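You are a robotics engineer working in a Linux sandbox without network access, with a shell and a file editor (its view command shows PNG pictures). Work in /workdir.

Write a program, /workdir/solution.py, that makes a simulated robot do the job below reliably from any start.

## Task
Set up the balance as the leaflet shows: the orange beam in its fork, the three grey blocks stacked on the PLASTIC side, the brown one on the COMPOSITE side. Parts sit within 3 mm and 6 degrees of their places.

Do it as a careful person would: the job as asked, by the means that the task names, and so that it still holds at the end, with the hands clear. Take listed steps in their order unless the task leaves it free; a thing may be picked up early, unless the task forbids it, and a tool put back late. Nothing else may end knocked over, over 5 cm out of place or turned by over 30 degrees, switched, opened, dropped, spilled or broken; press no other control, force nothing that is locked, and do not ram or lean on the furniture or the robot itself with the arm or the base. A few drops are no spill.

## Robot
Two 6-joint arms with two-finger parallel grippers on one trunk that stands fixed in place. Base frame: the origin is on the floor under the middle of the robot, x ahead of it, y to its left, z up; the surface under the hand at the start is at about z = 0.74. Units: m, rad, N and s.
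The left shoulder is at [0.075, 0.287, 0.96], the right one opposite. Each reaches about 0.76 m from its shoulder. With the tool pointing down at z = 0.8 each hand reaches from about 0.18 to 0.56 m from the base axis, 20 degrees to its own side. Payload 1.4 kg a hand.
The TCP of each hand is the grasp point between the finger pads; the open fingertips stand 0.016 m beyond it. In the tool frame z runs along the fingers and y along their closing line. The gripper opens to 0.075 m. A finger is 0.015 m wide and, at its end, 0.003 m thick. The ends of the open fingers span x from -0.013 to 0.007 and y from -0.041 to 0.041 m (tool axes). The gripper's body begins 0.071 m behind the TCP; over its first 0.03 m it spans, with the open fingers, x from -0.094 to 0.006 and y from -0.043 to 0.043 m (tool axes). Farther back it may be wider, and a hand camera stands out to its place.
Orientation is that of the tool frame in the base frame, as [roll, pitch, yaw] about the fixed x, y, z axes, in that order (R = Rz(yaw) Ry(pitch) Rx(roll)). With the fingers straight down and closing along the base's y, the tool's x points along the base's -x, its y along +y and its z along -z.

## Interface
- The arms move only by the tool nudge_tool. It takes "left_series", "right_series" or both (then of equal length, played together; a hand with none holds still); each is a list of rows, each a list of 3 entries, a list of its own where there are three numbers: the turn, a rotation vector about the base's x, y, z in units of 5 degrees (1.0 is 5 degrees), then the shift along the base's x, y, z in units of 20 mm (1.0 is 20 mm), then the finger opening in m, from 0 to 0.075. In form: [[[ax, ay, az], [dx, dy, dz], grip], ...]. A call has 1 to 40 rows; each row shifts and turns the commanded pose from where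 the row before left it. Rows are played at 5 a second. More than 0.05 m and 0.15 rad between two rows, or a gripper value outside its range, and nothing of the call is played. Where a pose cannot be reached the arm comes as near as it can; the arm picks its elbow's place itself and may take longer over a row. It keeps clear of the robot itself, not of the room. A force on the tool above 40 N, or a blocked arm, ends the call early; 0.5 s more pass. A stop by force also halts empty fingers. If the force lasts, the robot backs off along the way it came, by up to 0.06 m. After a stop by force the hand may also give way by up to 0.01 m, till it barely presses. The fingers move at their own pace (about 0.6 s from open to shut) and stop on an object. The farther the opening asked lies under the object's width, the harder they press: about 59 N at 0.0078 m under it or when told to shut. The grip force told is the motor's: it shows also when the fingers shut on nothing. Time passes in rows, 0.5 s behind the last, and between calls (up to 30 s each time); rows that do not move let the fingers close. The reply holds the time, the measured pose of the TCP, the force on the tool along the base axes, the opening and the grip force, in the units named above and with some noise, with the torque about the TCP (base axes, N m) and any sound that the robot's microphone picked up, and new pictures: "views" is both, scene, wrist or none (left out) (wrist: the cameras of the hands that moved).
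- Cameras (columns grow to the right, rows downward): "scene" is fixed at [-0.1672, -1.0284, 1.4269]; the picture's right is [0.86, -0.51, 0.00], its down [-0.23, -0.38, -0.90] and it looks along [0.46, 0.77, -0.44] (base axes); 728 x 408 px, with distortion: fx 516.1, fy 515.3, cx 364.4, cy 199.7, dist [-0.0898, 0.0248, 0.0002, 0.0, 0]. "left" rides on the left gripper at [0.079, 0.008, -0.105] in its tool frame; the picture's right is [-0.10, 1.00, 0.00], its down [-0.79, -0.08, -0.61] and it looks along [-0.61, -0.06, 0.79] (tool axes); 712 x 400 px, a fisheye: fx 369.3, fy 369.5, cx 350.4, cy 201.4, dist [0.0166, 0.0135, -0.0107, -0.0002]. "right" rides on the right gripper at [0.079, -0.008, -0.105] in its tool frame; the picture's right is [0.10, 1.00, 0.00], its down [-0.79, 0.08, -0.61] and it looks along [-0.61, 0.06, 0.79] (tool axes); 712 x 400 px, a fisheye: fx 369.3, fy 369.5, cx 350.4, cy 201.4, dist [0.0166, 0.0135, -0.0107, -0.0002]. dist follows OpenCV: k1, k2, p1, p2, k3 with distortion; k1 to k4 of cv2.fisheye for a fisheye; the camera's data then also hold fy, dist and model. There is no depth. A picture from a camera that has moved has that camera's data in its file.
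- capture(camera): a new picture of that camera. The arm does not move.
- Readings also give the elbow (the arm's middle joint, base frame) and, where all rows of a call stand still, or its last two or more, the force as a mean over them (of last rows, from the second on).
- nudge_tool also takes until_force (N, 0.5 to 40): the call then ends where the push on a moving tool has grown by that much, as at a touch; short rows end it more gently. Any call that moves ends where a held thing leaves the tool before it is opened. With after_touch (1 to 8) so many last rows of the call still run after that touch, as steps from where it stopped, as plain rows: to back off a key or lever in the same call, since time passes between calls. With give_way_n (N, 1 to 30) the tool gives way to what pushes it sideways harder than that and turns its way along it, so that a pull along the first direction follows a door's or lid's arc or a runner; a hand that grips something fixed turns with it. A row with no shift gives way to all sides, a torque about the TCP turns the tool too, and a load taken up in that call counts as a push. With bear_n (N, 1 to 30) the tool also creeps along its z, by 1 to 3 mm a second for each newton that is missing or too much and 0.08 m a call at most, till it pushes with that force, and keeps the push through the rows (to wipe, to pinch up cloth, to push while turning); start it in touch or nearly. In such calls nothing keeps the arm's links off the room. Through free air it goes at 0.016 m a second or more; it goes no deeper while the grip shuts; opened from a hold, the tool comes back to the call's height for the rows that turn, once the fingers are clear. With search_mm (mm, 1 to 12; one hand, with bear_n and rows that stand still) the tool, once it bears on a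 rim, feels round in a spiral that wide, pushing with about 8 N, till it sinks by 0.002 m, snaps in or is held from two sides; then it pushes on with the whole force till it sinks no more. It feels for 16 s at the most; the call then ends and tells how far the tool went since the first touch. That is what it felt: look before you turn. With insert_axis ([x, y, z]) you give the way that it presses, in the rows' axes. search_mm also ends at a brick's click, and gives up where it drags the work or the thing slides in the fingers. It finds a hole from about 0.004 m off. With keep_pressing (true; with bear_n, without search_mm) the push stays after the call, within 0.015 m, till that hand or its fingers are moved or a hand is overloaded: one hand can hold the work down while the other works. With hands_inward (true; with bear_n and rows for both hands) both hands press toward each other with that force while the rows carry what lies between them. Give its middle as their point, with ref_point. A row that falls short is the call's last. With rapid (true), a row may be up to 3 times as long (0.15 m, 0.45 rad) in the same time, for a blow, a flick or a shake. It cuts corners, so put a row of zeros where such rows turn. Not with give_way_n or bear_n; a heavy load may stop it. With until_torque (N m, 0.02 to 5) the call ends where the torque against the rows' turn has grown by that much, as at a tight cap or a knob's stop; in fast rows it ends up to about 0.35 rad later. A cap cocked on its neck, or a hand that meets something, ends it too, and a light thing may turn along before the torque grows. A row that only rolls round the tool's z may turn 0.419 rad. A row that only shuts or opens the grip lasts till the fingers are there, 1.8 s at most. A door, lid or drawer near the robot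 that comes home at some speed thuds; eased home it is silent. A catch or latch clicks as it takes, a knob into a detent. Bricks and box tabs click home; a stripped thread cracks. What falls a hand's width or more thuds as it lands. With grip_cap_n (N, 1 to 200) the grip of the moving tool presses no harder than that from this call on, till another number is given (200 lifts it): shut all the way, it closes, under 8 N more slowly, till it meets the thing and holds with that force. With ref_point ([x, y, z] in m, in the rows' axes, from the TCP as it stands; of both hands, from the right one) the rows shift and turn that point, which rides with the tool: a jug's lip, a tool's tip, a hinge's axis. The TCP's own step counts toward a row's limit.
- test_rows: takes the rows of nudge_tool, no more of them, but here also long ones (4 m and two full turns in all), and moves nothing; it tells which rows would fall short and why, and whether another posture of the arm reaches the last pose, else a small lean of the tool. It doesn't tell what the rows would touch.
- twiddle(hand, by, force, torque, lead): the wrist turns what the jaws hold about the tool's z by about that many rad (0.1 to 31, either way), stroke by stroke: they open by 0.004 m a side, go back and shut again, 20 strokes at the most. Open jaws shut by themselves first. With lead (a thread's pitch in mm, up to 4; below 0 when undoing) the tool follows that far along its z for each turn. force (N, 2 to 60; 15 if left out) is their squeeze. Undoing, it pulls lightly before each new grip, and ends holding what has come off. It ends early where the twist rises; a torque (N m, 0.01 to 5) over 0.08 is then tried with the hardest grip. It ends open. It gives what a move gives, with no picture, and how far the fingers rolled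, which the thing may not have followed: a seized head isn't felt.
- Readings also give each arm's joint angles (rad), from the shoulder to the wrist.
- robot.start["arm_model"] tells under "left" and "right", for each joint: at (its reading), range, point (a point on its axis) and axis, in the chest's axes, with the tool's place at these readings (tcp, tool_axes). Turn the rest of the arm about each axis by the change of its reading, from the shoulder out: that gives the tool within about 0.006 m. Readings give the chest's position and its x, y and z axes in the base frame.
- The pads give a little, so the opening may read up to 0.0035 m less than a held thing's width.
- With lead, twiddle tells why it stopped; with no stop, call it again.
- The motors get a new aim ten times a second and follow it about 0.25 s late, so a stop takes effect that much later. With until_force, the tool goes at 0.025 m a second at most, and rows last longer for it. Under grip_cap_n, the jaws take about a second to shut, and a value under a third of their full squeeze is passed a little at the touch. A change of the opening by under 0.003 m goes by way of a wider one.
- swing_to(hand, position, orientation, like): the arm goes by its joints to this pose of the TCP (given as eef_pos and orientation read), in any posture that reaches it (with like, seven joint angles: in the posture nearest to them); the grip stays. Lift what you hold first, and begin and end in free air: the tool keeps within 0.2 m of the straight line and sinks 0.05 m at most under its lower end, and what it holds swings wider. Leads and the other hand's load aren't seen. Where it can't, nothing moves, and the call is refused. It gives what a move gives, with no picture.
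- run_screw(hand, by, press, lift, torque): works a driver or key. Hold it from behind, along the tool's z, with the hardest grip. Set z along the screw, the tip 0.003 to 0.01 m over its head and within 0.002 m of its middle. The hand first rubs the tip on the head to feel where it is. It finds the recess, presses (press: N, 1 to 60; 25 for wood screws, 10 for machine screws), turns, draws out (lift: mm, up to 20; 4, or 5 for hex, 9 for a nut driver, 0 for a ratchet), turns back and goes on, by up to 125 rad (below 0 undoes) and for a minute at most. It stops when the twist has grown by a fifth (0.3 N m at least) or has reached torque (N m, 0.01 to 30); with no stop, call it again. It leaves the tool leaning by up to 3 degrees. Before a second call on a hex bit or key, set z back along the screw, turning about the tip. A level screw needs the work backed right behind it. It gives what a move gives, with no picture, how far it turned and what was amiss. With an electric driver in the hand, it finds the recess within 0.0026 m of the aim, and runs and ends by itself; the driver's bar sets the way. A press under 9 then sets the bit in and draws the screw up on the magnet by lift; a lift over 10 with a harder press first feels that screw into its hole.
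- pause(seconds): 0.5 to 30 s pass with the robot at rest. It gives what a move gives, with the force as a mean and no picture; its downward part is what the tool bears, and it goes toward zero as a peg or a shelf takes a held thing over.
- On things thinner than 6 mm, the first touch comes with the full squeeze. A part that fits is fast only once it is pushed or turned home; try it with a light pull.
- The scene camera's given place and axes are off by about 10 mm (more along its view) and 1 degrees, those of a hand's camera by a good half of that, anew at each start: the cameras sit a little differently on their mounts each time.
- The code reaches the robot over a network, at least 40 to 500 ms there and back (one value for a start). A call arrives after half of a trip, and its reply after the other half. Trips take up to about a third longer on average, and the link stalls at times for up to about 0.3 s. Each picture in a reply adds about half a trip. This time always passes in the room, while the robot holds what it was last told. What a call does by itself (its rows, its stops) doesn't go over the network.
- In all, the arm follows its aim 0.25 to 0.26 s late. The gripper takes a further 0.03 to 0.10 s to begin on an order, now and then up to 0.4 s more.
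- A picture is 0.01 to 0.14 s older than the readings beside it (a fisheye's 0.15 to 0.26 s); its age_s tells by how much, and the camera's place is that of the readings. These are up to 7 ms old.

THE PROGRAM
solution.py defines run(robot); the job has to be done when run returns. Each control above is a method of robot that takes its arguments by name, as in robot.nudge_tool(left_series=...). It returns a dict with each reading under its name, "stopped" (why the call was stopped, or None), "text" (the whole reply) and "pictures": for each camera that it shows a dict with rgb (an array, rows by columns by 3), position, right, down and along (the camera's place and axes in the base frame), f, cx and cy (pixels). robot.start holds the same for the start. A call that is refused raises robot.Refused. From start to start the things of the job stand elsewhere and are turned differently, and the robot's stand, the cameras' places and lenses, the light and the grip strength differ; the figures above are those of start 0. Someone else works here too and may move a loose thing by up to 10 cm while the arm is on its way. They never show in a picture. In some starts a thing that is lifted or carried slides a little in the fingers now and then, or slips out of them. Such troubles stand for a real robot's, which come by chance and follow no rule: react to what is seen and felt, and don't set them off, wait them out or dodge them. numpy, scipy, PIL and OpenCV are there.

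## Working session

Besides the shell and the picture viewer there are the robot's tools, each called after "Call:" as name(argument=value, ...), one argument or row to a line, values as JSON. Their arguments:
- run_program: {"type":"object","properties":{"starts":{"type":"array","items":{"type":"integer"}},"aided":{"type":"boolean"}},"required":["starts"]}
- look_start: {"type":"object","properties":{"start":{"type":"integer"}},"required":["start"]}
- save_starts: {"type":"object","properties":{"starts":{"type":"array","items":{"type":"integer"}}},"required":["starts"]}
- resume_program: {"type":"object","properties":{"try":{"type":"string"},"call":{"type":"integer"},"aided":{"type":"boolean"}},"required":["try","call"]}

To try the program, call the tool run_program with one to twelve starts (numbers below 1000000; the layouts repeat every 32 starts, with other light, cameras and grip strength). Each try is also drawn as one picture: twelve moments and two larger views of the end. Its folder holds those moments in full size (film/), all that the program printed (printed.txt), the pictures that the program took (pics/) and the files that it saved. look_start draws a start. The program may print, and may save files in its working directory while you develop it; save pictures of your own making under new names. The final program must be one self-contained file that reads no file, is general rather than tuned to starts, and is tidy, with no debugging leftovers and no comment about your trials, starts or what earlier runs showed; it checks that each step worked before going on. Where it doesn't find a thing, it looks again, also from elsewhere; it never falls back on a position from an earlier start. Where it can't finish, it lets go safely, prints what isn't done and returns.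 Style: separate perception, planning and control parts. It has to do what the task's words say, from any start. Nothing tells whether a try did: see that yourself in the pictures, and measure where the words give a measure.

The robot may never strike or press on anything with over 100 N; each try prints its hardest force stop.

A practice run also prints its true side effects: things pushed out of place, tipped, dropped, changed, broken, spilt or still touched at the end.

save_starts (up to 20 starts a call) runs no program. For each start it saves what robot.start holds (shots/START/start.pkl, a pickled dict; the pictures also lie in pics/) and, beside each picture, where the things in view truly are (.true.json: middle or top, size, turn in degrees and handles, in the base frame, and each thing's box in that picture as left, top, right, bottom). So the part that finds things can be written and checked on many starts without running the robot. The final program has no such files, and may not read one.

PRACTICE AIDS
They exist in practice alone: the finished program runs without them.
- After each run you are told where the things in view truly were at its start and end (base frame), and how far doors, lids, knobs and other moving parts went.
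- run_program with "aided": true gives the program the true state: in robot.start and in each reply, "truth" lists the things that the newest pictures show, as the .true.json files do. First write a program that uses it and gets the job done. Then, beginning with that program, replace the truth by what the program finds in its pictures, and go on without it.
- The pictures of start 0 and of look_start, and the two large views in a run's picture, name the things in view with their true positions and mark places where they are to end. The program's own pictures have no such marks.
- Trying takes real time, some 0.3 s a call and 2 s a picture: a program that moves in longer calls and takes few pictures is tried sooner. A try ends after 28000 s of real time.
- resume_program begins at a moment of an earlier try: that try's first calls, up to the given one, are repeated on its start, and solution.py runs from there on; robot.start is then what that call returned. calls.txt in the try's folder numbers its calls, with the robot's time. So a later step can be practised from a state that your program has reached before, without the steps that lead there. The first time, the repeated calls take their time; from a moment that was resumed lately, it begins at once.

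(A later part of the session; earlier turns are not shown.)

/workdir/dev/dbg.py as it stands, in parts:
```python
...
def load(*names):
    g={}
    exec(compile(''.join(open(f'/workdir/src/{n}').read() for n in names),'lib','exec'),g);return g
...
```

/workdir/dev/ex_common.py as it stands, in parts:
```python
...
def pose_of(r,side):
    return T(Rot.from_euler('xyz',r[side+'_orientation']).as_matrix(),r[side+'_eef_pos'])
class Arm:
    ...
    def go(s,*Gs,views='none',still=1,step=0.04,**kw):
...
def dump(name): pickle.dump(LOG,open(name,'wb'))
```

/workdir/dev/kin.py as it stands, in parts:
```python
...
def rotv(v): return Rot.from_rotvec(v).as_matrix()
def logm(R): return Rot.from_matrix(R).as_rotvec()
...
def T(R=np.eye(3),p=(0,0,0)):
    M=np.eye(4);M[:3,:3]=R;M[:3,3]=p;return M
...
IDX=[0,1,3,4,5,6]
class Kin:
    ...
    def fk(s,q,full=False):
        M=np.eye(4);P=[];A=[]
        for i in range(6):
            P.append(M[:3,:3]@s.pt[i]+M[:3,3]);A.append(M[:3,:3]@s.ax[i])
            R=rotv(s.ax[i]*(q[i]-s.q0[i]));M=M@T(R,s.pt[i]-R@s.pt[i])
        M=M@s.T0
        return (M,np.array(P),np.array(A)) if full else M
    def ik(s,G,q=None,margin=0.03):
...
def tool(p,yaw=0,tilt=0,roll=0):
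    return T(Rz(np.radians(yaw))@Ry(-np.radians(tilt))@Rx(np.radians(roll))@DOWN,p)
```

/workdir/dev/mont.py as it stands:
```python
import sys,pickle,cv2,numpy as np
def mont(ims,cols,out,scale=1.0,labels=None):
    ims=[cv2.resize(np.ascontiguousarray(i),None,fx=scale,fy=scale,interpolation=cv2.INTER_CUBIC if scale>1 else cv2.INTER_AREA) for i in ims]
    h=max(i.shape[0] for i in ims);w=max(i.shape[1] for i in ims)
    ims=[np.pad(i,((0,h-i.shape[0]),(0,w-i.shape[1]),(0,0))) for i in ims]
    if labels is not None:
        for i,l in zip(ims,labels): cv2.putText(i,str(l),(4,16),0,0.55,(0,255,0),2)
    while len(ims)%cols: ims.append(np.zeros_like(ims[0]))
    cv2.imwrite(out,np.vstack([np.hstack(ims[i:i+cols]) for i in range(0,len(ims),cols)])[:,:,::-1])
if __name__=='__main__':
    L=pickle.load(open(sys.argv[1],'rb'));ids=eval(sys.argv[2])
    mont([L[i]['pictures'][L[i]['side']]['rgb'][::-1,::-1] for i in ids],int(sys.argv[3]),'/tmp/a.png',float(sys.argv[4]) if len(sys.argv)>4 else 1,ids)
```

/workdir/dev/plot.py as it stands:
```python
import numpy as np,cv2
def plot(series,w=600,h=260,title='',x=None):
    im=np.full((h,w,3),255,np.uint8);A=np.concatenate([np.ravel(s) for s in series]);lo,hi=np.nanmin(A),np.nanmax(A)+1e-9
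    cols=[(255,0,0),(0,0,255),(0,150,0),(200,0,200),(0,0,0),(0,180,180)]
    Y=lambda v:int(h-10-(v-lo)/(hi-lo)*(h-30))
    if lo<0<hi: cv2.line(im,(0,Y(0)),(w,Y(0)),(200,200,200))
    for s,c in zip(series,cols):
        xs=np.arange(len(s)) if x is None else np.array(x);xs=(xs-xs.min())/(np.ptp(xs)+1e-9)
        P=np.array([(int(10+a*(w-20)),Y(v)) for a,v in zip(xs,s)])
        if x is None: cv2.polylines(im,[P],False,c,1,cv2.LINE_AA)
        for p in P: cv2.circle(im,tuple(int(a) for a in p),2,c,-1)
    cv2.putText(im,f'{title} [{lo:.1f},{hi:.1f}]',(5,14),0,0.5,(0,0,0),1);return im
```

```bash
cd /workdir/dev; cat > c13.py <<'E'
from kin import *
import pickle
np.set_printoptions(precision=1,suppress=True,linewidth=200)
OUT,st=pickle.load(open('../runs/008_start1/ex5.pkl','rb'));K=Kin(st,'left');G=tool([0.55,0.2,0.86],0,35);c=K.ik(G)[0];print(c*57.3)
for r in OUT[:84:1]+OUT[84::2]:
    print(r['name'].ljust(6),(np.array(r['left_eef_pos'])-G[:3,3])*1e3,(np.array(r['left_joint angles'])[IDX]-c)*1e3,r.get('left_mean force'),r['left_wrist_force'],r['left_moment'])
E
python c13.py
```

```text
[13.  33.9 92.4 19.4 97.5 10.8]
zero   [-3.3 -1.5  4.3] [  6.3 -22.7  22.6 -10.9   6.1   7. ] [-5.05, 0.8, -0.25] [-5.2, 1.5, -0.1] [0.01, -0.07, 0.03]
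zero   [-3.2 -1.5  4.4] [  6.3 -22.7  22.6 -10.9   6.1   7. ] [-4.96, 0.41, -0.1] [-4.6, 1.2, 0.2] [0.02, -0.09, 0.06]
zero   [-3.1 -1.5  4.4] [  6.3 -22.7  21.6 -10.9   6.1   7. ] [-5.23, 0.9, -0.15] [-4.4, 0.6, 0.2] [0.0, -0.05, 0.07]
zero   [-3.1 -1.4  4.4] [  6.3 -22.7  21.6 -10.9   6.1   7. ] [-5.1, 0.71, -0.08] [-4.6, 0.5, -1.1] [0.03, -0.06, 0.1]
zero   [-3.  -1.4  4.4] [  6.3 -22.7  21.6 -10.9   6.1   7. ] [-4.36, 0.78, 0.09] [-5.2, 0.4, 0.5] [0.01, -0.05, 0.07]
zero   [-2.9 -1.4  4.5] [  6.3 -22.7  21.6  -8.9   6.1   7. ] [-4.41, 0.64, -0.22] [-3.1, 0.8, 0.9] [-0.01, -0.07, 0.08]
zero   [-2.9 -1.4  4.5] [  6.3 -20.7  21.6  -8.9   6.1   7. ] [-4.43, 0.63, 0.0] [-5.3, 0.0, -0.1] [0.01, -0.03, 0.06]
zero   [-2.8 -1.3  4.5] [  6.3 -20.7  21.6  -8.9   6.1   7. ] [-4.56, 0.59, -0.09] [-4.5, 0.0, 0.4] [0.02, -0.07, 0.04]
zero   [-2.8 -1.3  4.5] [  6.3 -20.7  21.6  -8.9   6.1   7. ] [-4.6, 0.41, -0.41] [-3.7, 0.5, 0.4] [0.03, -0.05, 0.05]
zero   [-2.7 -1.3  4.5] [  4.3 -20.7  21.6  -8.9   6.1   7. ] [-4.58, 0.56, -0.07] [-5.2, -0.3, -1.3] [-0.03, -0.06, 0.07]
zero   [-2.7 -1.3  4.5] [  4.3 -20.7  19.6  -8.9   6.1   7. ] [-4.5, 0.4, 0.01] [-4.3, 0.4, -0.5] [-0.03, -0.08, 0.06]
zero   [-2.7 -1.3  4.4] [  4.3 -20.7  19.6  -8.9   6.1   6. ] [-4.23, 0.7, -0.02] [-3.9, 0.3, 0.8] [0.02, -0.09, 0.05]
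zero   [-2.7 -1.2  4.4] [  4.3 -20.7  19.6  -8.9   6.1   6. ] [-3.92, 0.42, 0.09] [-4.3, 0.5, 0.3] [0.01, -0.06, 0.02]
zero   [-2.6 -1.2  4.4] [  4.3 -20.7  19.6  -8.9   6.1   6. ] [-4.19, 0.34, 0.1] [-4.3, 0.1, 0.4] [0.0, -0.09, 0.03]
tiny   [-2.6 -1.2  4.4] [  4.3 -20.7  19.6  -8.9   6.1   6. ] [-3.95, 0.17, 0.12] [-4.4, 0.2, -0.7] [0.0, -0.04, 0.04]
tiny   [-2.5 -1.2  4.4] [  4.3 -20.7  19.6  -8.9   6.1   6. ] [-3.94, 0.5, 0.31] [-4.7, 0.7, 0.3] [0.01, -0.06, 0.04]
tiny   [-2.5 -1.2  4.4] [  4.3 -20.7  19.6  -8.9   6.1   6. ] [-3.91, 0.52, 0.31] [-4.3, 0.9, -0.2] [0.01, -0.03, 0.05]
tiny   [-2.5 -1.2  4.4] [  4.3 -20.7  19.6  -8.9   6.1   6. ] [-4.01, 0.47, 0.0] [-3.7, -0.1, 1.4] [0.05, -0.07, 0.03]
tiny   [-2.4 -1.1  4.5] [  4.3 -20.7  19.6  -8.9   6.1   6. ] [-3.65, 0.41, 0.01] [-3.6, 1.2, 1.1] [0.04, -0.07, 0.03]
tiny   [-2.4 -1.1  4.5] [  4.3 -20.7  17.6  -8.9   6.1   6. ] [-3.74, 0.64, 0.06] [-4.3, 1.0, -0.4] [0.03, -0.05, 0.1]
tiny   [-2.3 -1.1  4.5] [  4.3 -20.7  17.6  -8.9   6.1   6. ] [-3.72, 0.82, 0.02] [-3.5, 1.6, -0.2] [0.01, -0.09, 0.04]
tiny   [-2.3 -1.1  4.5] [  4.3 -20.7  17.6  -8.9   6.1   6. ] [-3.76, 0.67, 0.33] [-3.9, 0.5, 0.4] [0.03, -0.06, 0.04]
tiny   [-2.3 -1.1  4.5] [  4.3 -20.7  17.6  -8.9   6.1   6. ] [-3.87, 0.59, 0.33] [-4.0, 1.0, 0.2] [0.01, -0.07, 0.07]
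tiny   [-2.2 -1.1  4.5] [  4.3 -20.7  17.6  -8.9   6.1   6. ] [-3.49, 0.5, -0.13] [-3.8, 0.8, 1.4] [-0.02, -0.05, 0.03]
tiny   [-2.2 -1.1  4.5] [  4.3 -20.7  17.6  -8.9   6.1   6. ] [-3.63, 0.32, 0.6] [-2.8, 1.1, 0.1] [0.02, -0.07, 0.02]
tiny   [-2.2 -1.   4.5] [  4.3 -19.7  17.6  -8.9   6.1   6. ] [-3.48, 0.44, -0.09] [-2.7, 0.5, -0.4] [0.0, -0.05, 0.07]
tiny   [-2.  -0.8  4.5] [  4.3 -19.7  17.6  -8.9   6.1   6. ] [-3.52, 0.34, 0.1] [-3.6, 0.6, 0.2] [0.03, -0.03, 0.06]
tiny   [-2.  -0.8  4.5] [  4.3 -19.7  17.6  -8.9   6.1   6. ] [-3.59, 0.55, 0.23] [-3.2, 0.1, 0.3] [0.0, -0.04, 0.05]
zero   [-2.  -0.8  4.5] [  4.3 -19.7  17.6  -8.9   6.1   6. ] [-2.97, 0.33, 0.52] [-4.2, 0.8, -0.8] [0.01, -0.05, 0.05]
zero   [-1.9 -0.8  4.5] [  4.3 -19.7  17.6  -8.9   6.1   6. ] [-3.3, 0.43, 0.0] [-2.9, 0.3, 0.3] [-0.02, -0.04, 0.06]
zero   [-1.9 -0.8  4.5] [  4.3 -19.7  17.6  -8.9   6.1   6. ] [-2.74, 0.6, 0.17] [-3.1, 0.4, -0.4] [0.02, -0.04, 0.07]
zero   [-1.9 -0.8  4.5] [  4.3 -19.7  15.6  -8.9   6.1   6. ] [-2.99, 0.65, -0.02] [-3.9, 0.4, 0.1] [-0.01, -0.06, 0.05]
zero   [-1.8 -0.8  4.5] [  4.3 -19.7  15.6  -8.9   6.1   6. ] [-3.13, 0.31, 0.06] [-2.8, 0.8, 1.5] [-0.01, -0.05, 0.05]
zero   [-1.8 -0.8  4.5] [  4.3 -19.7  15.6  -8.9   6.1   6. ] [-2.91, 0.49, 0.05] [-3.7, 0.2, 0.1] [-0.01, -0.03, 0.04]
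zero   [-1.8 -0.8  4.5] [  4.3 -19.7  15.6  -8.9   6.1   6. ] [-3.22, 0.22, 0.14] [-2.7, 0.0, 0.5] [-0.02, -0.02, 0.07]
zero   [-1.8 -0.8  4.5] [  4.3 -19.7  15.6  -8.9   6.1   6. ] [-2.86, -0.07, 0.54] [-3.3, -0.2, 0.4] [-0.02, -0.09, 0.05]
zero   [-1.7 -0.7  4.5] [  4.3 -19.7  15.6  -8.9   6.1   6. ] [-2.92, 0.36, 0.37] [-3.9, -0.1, 1.0] [-0.01, -0.03, 0.08]
zero   [-1.7 -0.7  4.5] [  4.3 -19.7  15.6  -8.9   6.1   6. ] [-2.88, 0.61, -0.08] [-3.1, 0.4, 0.2] [0.01, -0.08, 0.03]
zero   [-1.7 -0.7  4.5] [  4.3 -19.7  15.6  -8.9   6.1   6. ] [-2.92, 0.55, 0.51] [-3.6, -0.1, -0.4] [0.0, -0.07, 0.06]
zero   [-1.7 -0.7  4.5] [  4.3 -19.7  15.6  -8.9   6.1   6. ] [-2.7, 0.53, 0.46] [-2.2, 0.5, 0.5] [0.02, -0.06, 0.07]
zero   [-1.7 -0.7  4.5] [  4.3 -19.7  15.6  -8.9   6.1   6. ] [-2.98, 0.45, 0.31] [-2.5, -0.1, -0.5] [-0.03, -0.06, 0.05]
zero   [-1.6 -0.7  4.5] [  4.3 -19.7  15.6  -8.9   6.1   6. ] [-2.89, 0.26, 0.4] [-3.7, 0.9, 0.0] [0.0, -0.06, 0.05]
0.1    [-2.2 -1.   4.1] [  4.3 -17.7  15.6  -5.9   6.1   6. ] None [-4.4, 0.7, -0.1] [-0.03, -0.06, 0.08]
0.1    [-1.6 -0.6  4. ] [  2.3 -15.7  12.6  -5.9   4.1   6. ] None [-2.8, -1.1, -0.6] [0.01, -0.02, 0.08]
0.1    [-1.6 -0.7  4. ] [  2.3 -15.7  12.6  -5.9   6.1   6. ] None [-4.4, 0.8, 0.5] [0.02, -0.01, 0.07]
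0.1    [-1.6 -0.7  4. ] [  2.3 -15.7  12.6  -5.9   6.1   6. ] None [-3.2, 0.4, 0.0] [-0.04, 0.0, 0.04]
0.1    [-1.5 -0.7  4. ] [  2.3 -15.7  12.6  -5.9   4.1   6. ] None [-6.2, 1.3, 0.0] [0.01, -0.03, 0.04]
0.1    [-1.6 -0.3  4.1] [  2.3 -15.7  10.6  -3.9   4.1   4. ] None [-3.8, -0.2, 0.1] [0.0, -0.09, 0.07]
0.1    [-1.4 -0.6  4.5] [  2.3 -15.7   8.6  -1.9   4.1   4. ] None [-5.0, 1.1, 0.4] [-0.01, -0.06, 0.07]
0.1    [-1.3 -0.6  4.5] [  2.3 -15.7   8.6  -1.9   4.1   4. ] None [-5.6, 0.4, 0.7] [0.03, -0.02, 0.06]
0.1    [-0.3 -0.3  4.7] [  2.3 -13.7   3.6   0.1   4.1   4. ] None [-4.9, 0.6, -0.6] [0.0, -0.05, 0.01]
0.1    [-0.3 -0.3  4.8] [  2.3 -13.7   3.6   0.1   4.1   4. ] None [-5.4, 0.2, -0.6] [0.0, -0.04, 0.06]
0.1    [ 0.  -0.6  4.2] [  2.3 -10.7   3.6   0.1   4.1   4. ] None [-5.3, 0.7, 0.2] [0.01, -0.08, 0.0]
0.1    [ 0.1 -0.1  4.3] [  2.3 -10.7   1.6   0.1   4.1   4. ] None [-4.3, 0.9, 0.8] [0.02, -0.03, 0.01]
0.1    [ 0.  -0.2  4.4] [  2.3 -10.7   1.6   1.1   4.1   4. ] None [-3.9, 0.5, 0.1] [0.0, -0.06, 0.03]
0.1    [ 0.  -0.2  4.4] [  2.3 -10.7   1.6   1.1   4.1   4. ] None [-4.0, 0.7, -0.1] [0.0, -0.05, 0.05]
0.5    [ 0.1 -0.2  4.4] [  2.3 -10.7   1.6   1.1   4.1   4. ] None [-3.1, 0.6, -0.6] [-0.01, -0.07, 0.04]
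0.5    [ 0.1 -0.2  4.4] [  2.3 -10.7   1.6   1.1   4.1   4. ] None [-3.5, 0.6, 0.1] [0.04, -0.02, 0.06]
0.5    [ 0.2 -0.2  4.4] [  2.3 -10.7   1.6   1.1   4.1   4. ] None [-4.2, 0.7, 0.4] [-0.02, -0.04, 0.05]
0.5    [ 0.2 -0.1  4.5] [  1.3 -10.7   1.6   1.1   4.1   4. ] None [-0.7, 0.2, 0.4] [0.02, -0.05, 0.06]
0.5    [0.2 0.  4.4] [  1.3 -10.7   1.6   1.1   4.1   4. ] None [-3.0, 0.3, 0.2] [-0.02, -0.05, 0.09]
0.5    [0.2 0.  4.4] [  1.3 -10.7   1.6   1.1   4.1   4. ] None [-1.1, -0.6, 0.5] [0.03, 0.01, 0.05]
0.5    [0.2 0.  4.4] [  1.3 -10.7   1.6   1.1   4.1   4. ] None [-1.6, -0.5, 1.0] [0.05, -0.01, 0.05]
0.5    [0.2 0.  4.3] [  1.3 -10.7   1.6   1.1   4.1   4. ] None [-1.2, -0.3, 0.6] [0.01, -0.03, 0.04]
0.5    [0.2 0.  4.3] [  1.3 -10.7   1.6   1.1   4.1   4. ] None [-0.8, -0.4, 1.3] [0.03, 0.01, 0.06]
0.5    [0.1 0.5 4.3] [  1.3 -10.7   1.6   1.1   4.1   4. ] None [-2.0, -0.1, 0.4] [0.0, -0.04, 0.06]
0.5    [0.1 0.5 4.4] [  1.3 -10.7   1.6   1.1   4.1   4. ] None [-1.6, -0.2, 0.6] [0.0, -0.02, 0.06]
0.5    [0.1 0.6 4.2] [  1.3 -10.7   1.6   1.1   4.1   4. ] None [-1.6, -0.4, 1.1] [0.01, 0.0, 0.07]
0.5    [0.1 0.6 4.3] [  1.3 -10.7   1.6   1.1   4.1   4. ] None [-1.6, -0.7, 0.6] [-0.01, -0.03, 0.08]
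0.5    [0.  0.2 4.2] [  2.3 -10.7   1.6   1.1   4.1   4. ] None [-2.8, 0.1, 0.4] [0.02, -0.03, 0.03]
tiny6  [0.  0.1 4.2] [  2.3 -10.7   1.6   1.1   4.1   4. ] [-2.23, 0.44, 0.3] [-2.4, -0.3, 0.4] [0.0, -0.01, 0.05]
tiny6  [0.  0.1 4.2] [  1.3 -10.7   1.6   1.1   4.1   4. ] [-1.93, 0.31, 0.5] [-2.4, -0.2, 0.8] [0.01, -0.05, 0.07]
tiny6  [0.1 0.1 4.2] [ 1.3 -8.7  1.6  1.1  4.1  4. ] [-2.11, 0.14, 0.17] [-2.4, -0.4, 1.1] [0.0, -0.03, 0.03]
tiny6  [0.1 0.1 4.1] [ 1.3 -8.7  0.6  1.1  4.1  4. ] [-2.19, 0.29, 0.2] [-1.8, 0.3, -0.2] [-0.03, 0.0, 0.06]
tiny6  [0.1 0.1 4.1] [ 1.3 -8.7  0.6  1.1  4.1  4. ] [-2.06, 0.38, 0.54] [-1.4, 0.1, -0.5] [0.02, -0.03, 0.05]
tiny6  [0.1 0.1 4.1] [ 1.3 -8.7  0.6  1.1  4.1  4. ] [-2.23, 0.2, 0.38] [-2.6, 0.8, 0.2] [-0.01, -0.04, 0.02]
tiny6  [0.1 0.1 4. ] [ 1.3 -8.7  0.6  1.1  4.1  4. ] [-2.05, 0.28, 0.35] [-2.1, 0.0, 0.8] [0.03, -0.01, 0.04]
tiny6  [0.2 0.1 4. ] [ 1.3 -8.7  0.6  1.1  4.1  4. ] [-1.77, 0.18, 0.33] [-2.2, 1.2, 0.2] [-0.01, -0.03, 0.03]
tiny6  [0.2 0.1 4. ] [ 1.3 -8.7  0.6  1.1  4.1  2. ] [-1.97, 0.46, 0.44] [-1.9, 0.2, 0.3] [0.0, 0.0, 0.06]
tiny6  [0.2 0.1 3.9] [ 1.3 -8.7  0.6  1.1  4.1  2. ] [-1.86, 0.2, 0.65] [-1.6, 0.3, 0.4] [0.02, -0.03, 0.03]
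tiny6  [0.2 0.1 3.9] [ 1.3 -8.7  0.6  1.1  4.1  2. ] [-1.83, 0.35, 0.42] [-1.6, 0.9, 1.0] [-0.03, -0.02, 0.07]
tiny6  [0.2 0.2 3.9] [ 1.3 -8.7  0.6  1.1  4.1  2. ] [-1.72, 0.47, 0.49] [-1.5, 0.6, 0.5] [0.04, -0.03, -0.01]
tiny6  [0.2 0.2 3.8] [ 1.3 -8.7  0.6  1.1  4.1  2. ] [-1.8, 0.26, 0.29] [-1.3, 0.7, 0.7] [0.01, 0.01, 0.03]
tiny6  [0.2 0.2 3.8] [ 1.3 -8.7  0.6  1.1  4.1  2. ] [-1.83, 0.15, 0.35] [-3.0, -0.1, -0.4] [-0.01, -0.03, 0.05]
until  [0.3 0.6 3.8] [ 1.3 -8.7  0.6  1.1  2.1  2. ] None [-1.5, -0.3, 0.6] [0.02, 0.03, 0.05]
until  [0.3 0.4 3.5] [ 1.3 -8.7  0.6  1.1  2.1  2. ] None [-1.4, -0.4, 0.9] [-0.03, 0.0, 0.06]
until  [0.3 0.4 3.4] [ 1.3 -6.7  0.6  1.1  2.1  2. ] None [-0.2, -0.4, 0.8] [0.0, 0.0, 0.08]
until  [0.2 0.  3.4] [ 1.3 -6.7  0.6  1.1  4.1  2. ] None [-1.7, 0.3, 0.3] [-0.01, -0.06, 0.03]
until  [0.2 0.  3.5] [ 1.3 -6.7  0.6  1.1  4.1  2. ] None [-1.0, -0.3, 0.8] [-0.01, -0.04, 0.06]
until  [0.3 0.5 3.4] [ 1.3 -6.7  0.6  1.1  2.1  2. ] None [-0.3, 0.2, -0.3] [-0.03, -0.06, 0.02]
until  [0.3 0.5 3.3] [ 1.3 -6.7  0.6  1.1  2.1  2. ] None [-1.1, -0.8, 1.0] [0.0, 0.02, 0.03]
give   [0.3 0.5 3.3] [-0.7 -6.7  0.6  1.1  2.1  2. ] None [-0.3, -0.3, -0.1] [-0.01, -0.01, 0.08]
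give   [0.3 0.6 3.3] [-0.7 -6.7  0.6  1.1  2.1  2. ] None [-0.6, 0.3, 1.2] [0.02, -0.03, 0.06]
give   [0.3 0.6 3.2] [-0.7 -6.7  0.6  1.1  2.1  2. ] None [-1.7, 0.3, 1.1] [0.02, -0.03, 0.05]
give   [0.3 0.6 3.2] [-0.7 -6.7  0.6  1.1  2.1  2. ] None [-1.6, 0.8, 0.9] [0.02, -0.03, 0.03]
give   [0.3 0.6 3.2] [-0.7 -6.7  0.6  1.1  2.1  2. ] None [-0.2, 0.4, 0.2] [0.02, -0.07, 0.06]
give   [0.3 0.6 3.1] [-0.7 -6.7  0.6  1.1  2.1  2. ] None [-1.2, -0.6, 0.0] [0.01, -0.02, 0.06]
give   [0.3 0.7 3.1] [-0.7 -6.7  0.6  1.1  2.1  2. ] None [-1.2, -0.5, 0.0] [0.01, -0.02, 0.05]
grip   [0.3 0.7 3. ] [-0.7 -6.7  0.6  1.1  2.1  2. ] [-0.9, 0.19, 0.52] [-1.4, -0.2, -0.8] [0.06, -0.07, 0.03]
grip   [0.3 0.2 3. ] [ 1.3 -6.7  0.6  1.1  1.1  2. ] [-0.52, -0.18, 0.52] [-1.0, 0.0, 1.3] [-0.02, 0.0, 0.02]
grip   [ 0.2 -0.6  3. ] [ 1.3 -6.7  0.6  1.1  1.1  2. ] [-1.09, 0.49, 0.22] [-1.8, -0.5, -0.4] [-0.02, -0.04, -0.04]
grip   [ 0.2 -0.3  3. ] [ 1.3 -6.7  0.6  1.1  1.1  2. ] [-1.53, 0.63, 0.17] [-0.9, -0.5, 0.8] [-0.04, 0.0, 0.03]
grip   [ 0.2 -0.6  3. ] [ 1.3 -6.7  0.6  1.1  1.1  2. ] [-1.56, 0.47, 0.04] [-0.6, 0.2, 0.9] [-0.04, 0.01, -0.02]
grip   [ 0.2 -0.8  3.1] [ 2.3 -6.7  0.6  1.1  2.1  2. ] [-1.81, 0.44, 0.3] [1.4, 0.2, 0.3] [-0.02, 0.01, -0.05]
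grip   [ 0.2 -0.5  2.9] [ 1.3 -5.7  0.6  1.1  1.1  2. ] [-1.38, 0.24, 0.5] [-1.1, 0.1, 0.2] [-0.01, -0.01, -0.02]
rapid  [ 0.2 -0.6  2.8] [ 1.3 -5.7  0.6  1.1  1.1  2. ] None [-0.8, 0.3, -0.4] [-0.05, 0.01, -0.01]
rapid  [ 0.2 -0.1  2.8] [ 1.3 -5.7  0.6  1.1  1.1  2. ] None [-2.0, 0.6, 1.0] [-0.01, -0.05, 0.0]
rapid  [ 0.2 -0.3  2.7] [ 1.3 -5.7  0.6  1.1  1.1  2. ] None [-0.8, -0.1, 0.5] [-0.01, -0.02, -0.02]
rapid  [0.4 0.5 2.8] [-0.7 -5.7  0.6  1.1  1.1  2. ] None [-0.4, 0.1, 0.5] [-0.05, -0.02, 0.03]
rapid  [0.3 0.2 2.7] [ 1.3 -5.7  0.6  1.1  1.1  2. ] None [-1.9, 0.2, 0.1] [-0.04, -0.03, 0.01]
rapid  [0.3 0.2 2.7] [ 1.3 -5.7  0.6  1.1  1.1  2. ] None [-1.4, -0.4, -0.2] [0.0, 0.02, 0.0]
rapid  [0.3 0.  2.6] [ 1.3 -5.7  0.6  1.1  1.1  2. ] None [-0.9, -0.5, 0.4] [-0.01, 0.02, 0.01]
```

```bash
cd /workdir/dev; cat > ex6.py <<'E'
def run(robot):
    L=Arm(robot,'left');K=L.K;rng=np.random.default_rng(0);OUT=[]
    which={0.2708:0,0.3077:1,0.3024:2}[round(robot.start['left_eef_pos'][0],4)]
    L.go(tool([0.40,0.2,0.92],0,35))
    G=tool([0.55,0.2,0.86],0,35);L.go(G);c=K.ik(G)[0];c0=c.copy()
    def send(qs,tag,still=1):
        rows=[]
        for q in qs: rows+=L.rows(K.fk(q))
        r=robot.nudge_tool(left_series=rows+[[[0,0,0],[0,0,0],L.grip]]*still,views='none',give_way_n=30)
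        q=K.ik(pose_of(r,'left'),qs[-1])[0]
        OUT.append(dict(tag=tag,cs=np.array(qs),M=pose_of(r,'left'),q=np.array(r['left_joint angles'])[IDX],t=r['time_s'],F=r['left_wrist_force'],Mo=r['left_moment'],text=r['text']))
        return q
    band=np.array([6,15,11,10,8,8])*1e-3
    for j in (2*which,2*which+1):
        n=int(band[j]*1e3)+10
        for d in [1]*n+[-1]*(2*n)+[1]*n:
            c[j]+=d*1e-3;send([c],('ramp',j),0)
    L.go(tool([0.40,0.2,0.92],0,35))
    pickle.dump((OUT,{k:v for k,v in robot.start.items() if k!='pictures'}),open('ex6.pkl','wb'))
E
cat kin.py ex_common.py ex6.py > ../solution.py
```

```text
(no output)
```

Call:
run_program(
  starts=[1,2,3],
  aided=true,
)

```text
start 1: the program ran to its end; ended at 165 s after 167 calls; force stops 0; side effects: none; picture: runs/009_start1/film.png
truly, at the start (base frame, m): orange beam middle [0.681, 0.388, 0.781], turned -50.0 degrees; plastic block middle [0.493, -0.167, 0.75], turned 158.0 degrees; plastic block middle [0.557, -0.442, 0.75], turned -75.0 degrees; plastic block middle [0.489, -0.059, 0.75], turned 70.0 degrees; composite block middle [0.497, -0.286, 0.75], turned -127.0 degrees; balance stand middle [0.627, 0.04, 0.796], turned -90.0 degrees; balance leaflet middle [0.736, -0.348, 0.873], turned -89.0 degrees
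truly, at the end (base frame, m): orange beam middle [0.681, 0.388, 0.781], turned -50.0 degrees; plastic block middle [0.493, -0.167, 0.75], turned 158.0 degrees; plastic block middle [0.557, -0.442, 0.75], turned -75.0 degrees; plastic block middle [0.489, -0.059, 0.75], turned 70.0 degrees; composite block middle [0.497, -0.286, 0.75], turned -127.0 degrees; balance stand middle [0.627, 0.04, 0.796], turned -90.0 degrees; balance leaflet middle [0.736, -0.348, 0.873], turned -89.0 degrees
left t 2.1 err mm [ 1.9  3.2 -1.7] deg [0.1 0.4 0.3] F [3.6, -1.4, 1.4] w 0.0748 None
left t 4.0 err mm [-3.4 -1.3  5.1] deg [-0.2 -0.9  0.3] F [-5.4, 1.1, -0.1] w 0.0748 None
left t 164.9 err mm [ 0.5 -2.7 -0.2] deg [-0.3 -0.2 -0.3] F [4.5, -1.3, -0.8] w 0.0748 None

start 2: the program ran to its end; ended at 140 s after 167 calls; force stops 0; side effects: none; picture: runs/009_start2/film.png
truly, at the start (base frame, m): orange beam middle [0.641, 0.389, 0.781], turned 127.0 degrees; plastic block middle [0.439, -0.108, 0.75], turned 102.0 degrees; plastic block middle [0.495, -0.351, 0.75], turned 34.0 degrees; plastic block middle [0.44, 0.038, 0.75], turned -117.0 degrees; composite block middle [0.45, -0.211, 0.75], turned -88.0 degrees; balance stand middle [0.577, -0.01, 0.796], turned -90.0 degrees
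truly, at the end (base frame, m): orange beam middle [0.641, 0.389, 0.781], turned 127.0 degrees; plastic block middle [0.439, -0.108, 0.75], turned 102.0 degrees; plastic block middle [0.495, -0.351, 0.75], turned 34.0 degrees; plastic block middle [0.44, 0.038, 0.75], turned -117.0 degrees; composite block middle [0.45, -0.211, 0.75], turned -88.0 degrees; balance stand middle [0.577, -0.01, 0.796], turned -90.0 degrees
left t 2.0 err mm [ 0.  -2.5 -2.2] deg [-0.5  0.5 -0. ] F [3.5, -1.8, 0.6] w 0.0747 None
left t 3.8 err mm [-2.2 -2.   2.5] deg [-0.2 -0.6  0.5] F [-6.1, 0.5, 0.0] w 0.0747 None
left t 139.6 err mm [ 3.  -4.  -2.8] deg [-0.2 -0.5 -0.4] F [3.0, 0.1, 0.0] w 0.0747 None

start 3: the program ran to its end; ended at 123 s after 147 calls; force stops 0; side effects: none; picture: runs/009_start3/film.png
truly, at the start (base frame, m): orange beam middle [0.475, 0.303, 0.781], turned -47.0 degrees; plastic block middle [0.426, -0.354, 0.75], turned 169.0 degrees; plastic block middle [0.327, -0.203, 0.75], turned 133.0 degrees; plastic block middle [0.314, 0.025, 0.75], turned -107.0 degrees; composite block middle [0.373, -0.553, 0.75], turned 81.0 degrees; balance stand middle [0.477, -0.06, 0.796], turned -90.0 degrees; balance leaflet middle [0.596, -0.445, 0.873], turned -90.0 degrees
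truly, at the end (base frame, m): orange beam middle [0.475, 0.303, 0.781], turned -47.0 degrees; plastic block middle [0.426, -0.354, 0.75], turned 169.0 degrees; plastic block middle [0.327, -0.203, 0.75], turned 133.0 degrees; plastic block middle [0.314, 0.025, 0.75], turned -107.0 degrees; composite block middle [0.373, -0.553, 0.75], turned 81.0 degrees; balance stand middle [0.477, -0.06, 0.796], turned -90.0 degrees; balance leaflet middle [0.596, -0.445, 0.873], turned -90.0 degrees
left t 2.0 err mm [ 1.6 -0.8  5.4] deg [-0.3 -0.6 -0.2] F [1.0, -0.2, 2.4] w 0.0752 None
left t 3.9 err mm [ 0.2 -1.9  4.5] deg [-0.2 -0.9  0.4] F [-6.5, 0.5, 0.0] w 0.0752 None
left t 123.2 err mm [ 2.6 -3.1  0. ] deg [-0.5 -0.4 -0.5] F [3.7, -0.5, -0.6] w 0.0752 None
```

```bash
cd /workdir/dev; cat > c14.py <<'E'
from kin import *
from plot import plot
from mont import mont
import pickle,glob,sys
ims=[];im2=[]
for f in sorted(glob.glob('../runs/*/ex6.pkl')):
  OUT,st=pickle.load(open(f,'rb'));K=Kin(st,'left')
  Q=np.array([o['q'] for o in OUT]);Qi=np.array([K.ik(o['M'],o['q'])[0] for o in OUT]);off=(Qi-Q).mean(0)
  def best(o):
    q=o['q'].copy()
    for i in range(3):
        M,P,A=K.fk(q+off,True);J=np.vstack([np.cross(A,M[:3,3]-P).T/0.08e-3,A.T/1e-3,np.eye(6)/0.6e-3])
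        e=np.r_[(o['M'][:3,3]-M[:3,3])/0.08e-3,logm(o['M'][:3,:3]@M[:3,:3].T)/1e-3,(o['q']-q)/0.6e-3]
        q+=np.linalg.lstsq(J,e,rcond=None)[0]
    return q+off
  B=np.array([best(o) for o in OUT]);C=np.array([o['cs'][-1] for o in OUT]);F=np.array([o['F'] for o in OUT])
  for j in range(6):
    I=[i for i,o in enumerate(OUT) if o['tag']==('ramp',j)]
    if not I: continue
    ims.append(plot([(C[I,j]-C[I[0],j])*1e3,(B[I,j]-C[I[0],j])*1e3,F[I,0]*3],title=f'j{j}'))
    im2.append(plot([(B[I,k]-B[I[0],k])*1e3 for k in range(6)],title=f'all in j{j}'))
mont(ims+im2,3,'/tmp/a.png');print(OUT[5]['text'][-600:])
E
python c14.py
```

```text
width: 0.0752
left_finger_force: 0.1
left_joint angles: [0.23, 0.579, 0.0, 1.62, 0.332, 1.709, 0.195]
left_elbow: [0.2199, 0.2618, 1.1832]
right_eef_pos: [0.2935, -0.2634, 0.9649]
right_orientation: [3.133, 0.004, 3.141]
right_wrist_force: [0.8, -0.3, 0.6]
right_moment: [0.03, 0.0, 0.01]
right_width: 0.0751
right_finger_force: 0.0
right_joint angles: [0.126, 0.028, 0.0, 1.859, 1.251, 1.562, 0.126]
right_elbow: [0.0903, -0.2966, 1.2221]
left joints allow a turn about the tool's z of: [2.269, -1.92]
chest position: [-0.0, 0.0, 0.96]
chest axes: [[1.0, 0.0, 0.0], [0.0, 1.0, 0.0], [0.0, 0.0, 1.0]]
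```

View /tmp/a.png

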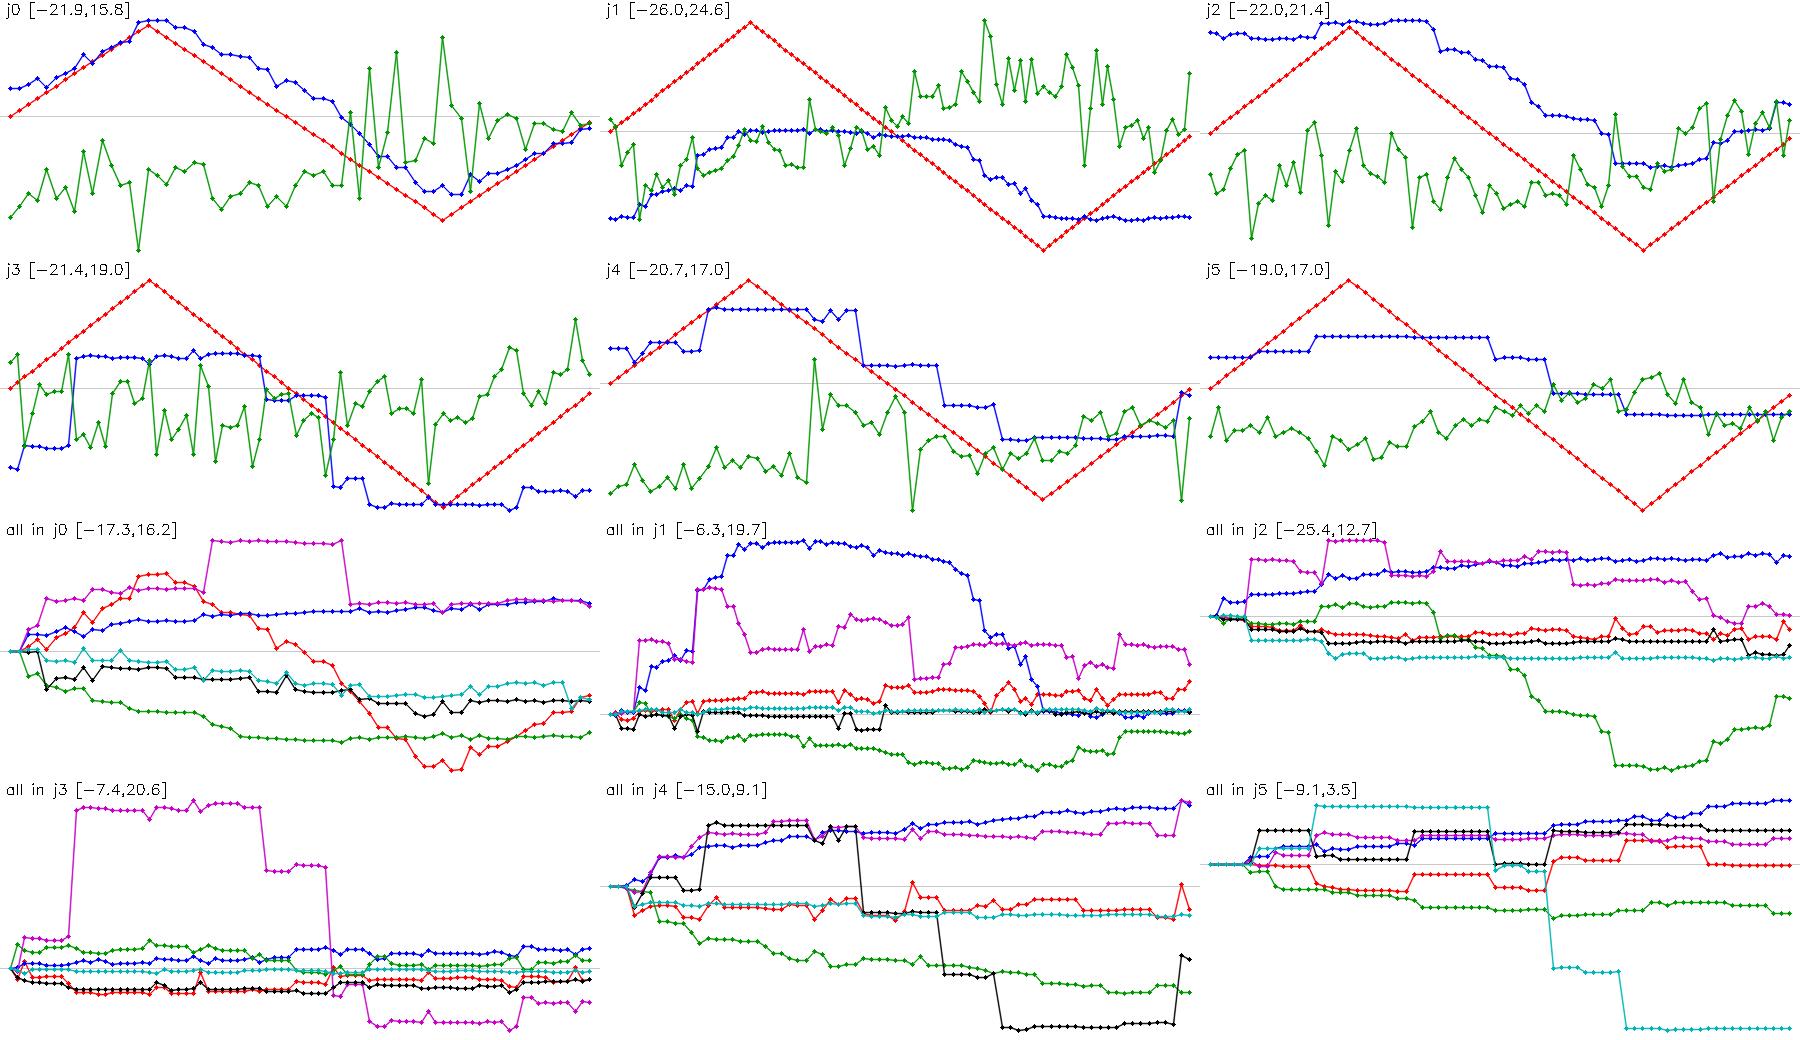

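```bash
cd /workdir/dev; python - <<'E'
import pickle
print({pickle.load(open(f'../shots/{s}/start.pkl','rb'))['left_eef_pos'][0]:s for s in range(12)})
E
cat > ex7.py <<'E'
def run(robot):
    np.set_printoptions(precision=1,suppress=True,linewidth=200)
    L=Arm(robot,'left');K=L.K;rng=np.random.default_rng(0);OUT=[]
    xs=np.array([0.2508,0.2708,0.3077,0.3024,0.2728,0.2743,0.2645,0.3213,0.2679,0.2938,0.2882,0.3084]);which=int(np.abs(xs-robot.start['left_eef_pos'][0]).argmin())
    strat='ABCDEF'[which%6];P0=np.array([[0.46,0.2,0.89],[0.60,0.17,0.88]][which//6])
    L.go(tool([0.40,0.2,0.95],0,35))
    band=np.array([3,16,10,10,6,8])*1e-3
    def send(Gs,step=0.04):
        rows=[]
        for G in Gs: rows+=L.rows(G,step)
        return pose_of(robot.nudge_tool(left_series=rows,views='none'),'left')
    def sh(G,d): return T(G[:3,:3],G[:3,3]+np.array(d)*1e-3)
    for rep in range(8):
        G=tool(P0+rng.normal(0,0.004,3),0,35);qg=K.ik(G)[0]
        send([sh(G,[0,0,40])]);M=send([sh(G,[0,0,10]),sh(G,[0,0,4]),G]);E=[]
        err=lambda M,G:np.r_[(G[:3,3]-M[:3,3])*1e3,np.degrees(logm(G[:3,:3]@M[:3,:3].T))]
        C=G.copy();I=np.zeros(6)
        for k in range(10):
            e=err(M,G);E.append(e)
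            g={'A':1,'B':.6,'C':1,'D':.8,'E':.8,'F':.8}[strat]
            if strat=='C':
                eq=qg-K.ik(M,qg)[0];I+=0.3*eq*(k>0)
                C=K.fk(qg+I+band*np.clip(eq/np.array([2,2,4,8,6,10])*1e3,-1,1))
            else: C=T(rotv(np.radians(e[3:])*0.4)@C[:3,:3],C[:3,3]+g*e[:3]*1e-3)
            if strat=='D': M=send([sh(C,[.4,.4,.4]),sh(C,[-.4,-.4,-.4]),sh(C,[.4,-.4,.4]),sh(C,[-.4,.4,-.4]),C])
            elif strat=='E': M=send([sh(C,[0,0,5]),sh(C,[0,0,-4]),sh(C,[0,0,3]),sh(C,[0,0,-2]),C])
            elif strat=='F': M=send([C],step=0.0005)
            else: M=send([C])
        E.append(err(M,G));M0=M
        for k in range(2):
            C=sh(C,[0,0,-4]);M=send([C],step=0.001 if rep%2 else 0.04);E.append(err(M,M0));M0=M
        OUT.append(E)
    OUT=np.array(OUT)
    print(strat,P0,'rms by call xyz',np.sqrt((OUT[:,:11,:3]**2).mean(0)).T.round(1).tolist())
    print('late rms',np.sqrt((OUT[:,5:11]**2).mean((0,1))).round(2).tolist(),'descent mean',OUT[:,11:,:3].mean(0).round(1).tolist(),'std',OUT[:,11:,:3].std(0).round(1).tolist())
    pickle.dump(OUT,open('ex7.pkl','wb'))
E
cat kin.py ex_common.py ex7.py > ../solution.py
```

```text
{0.2508: 0, 0.2708: 1, 0.3077: 2, 0.3024: 3, 0.2728: 4, 0.2743: 5, 0.2645: 6, 0.3213: 7, 0.2679: 8, 0.2938: 9, 0.2882: 10, 0.3084: 11}
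```

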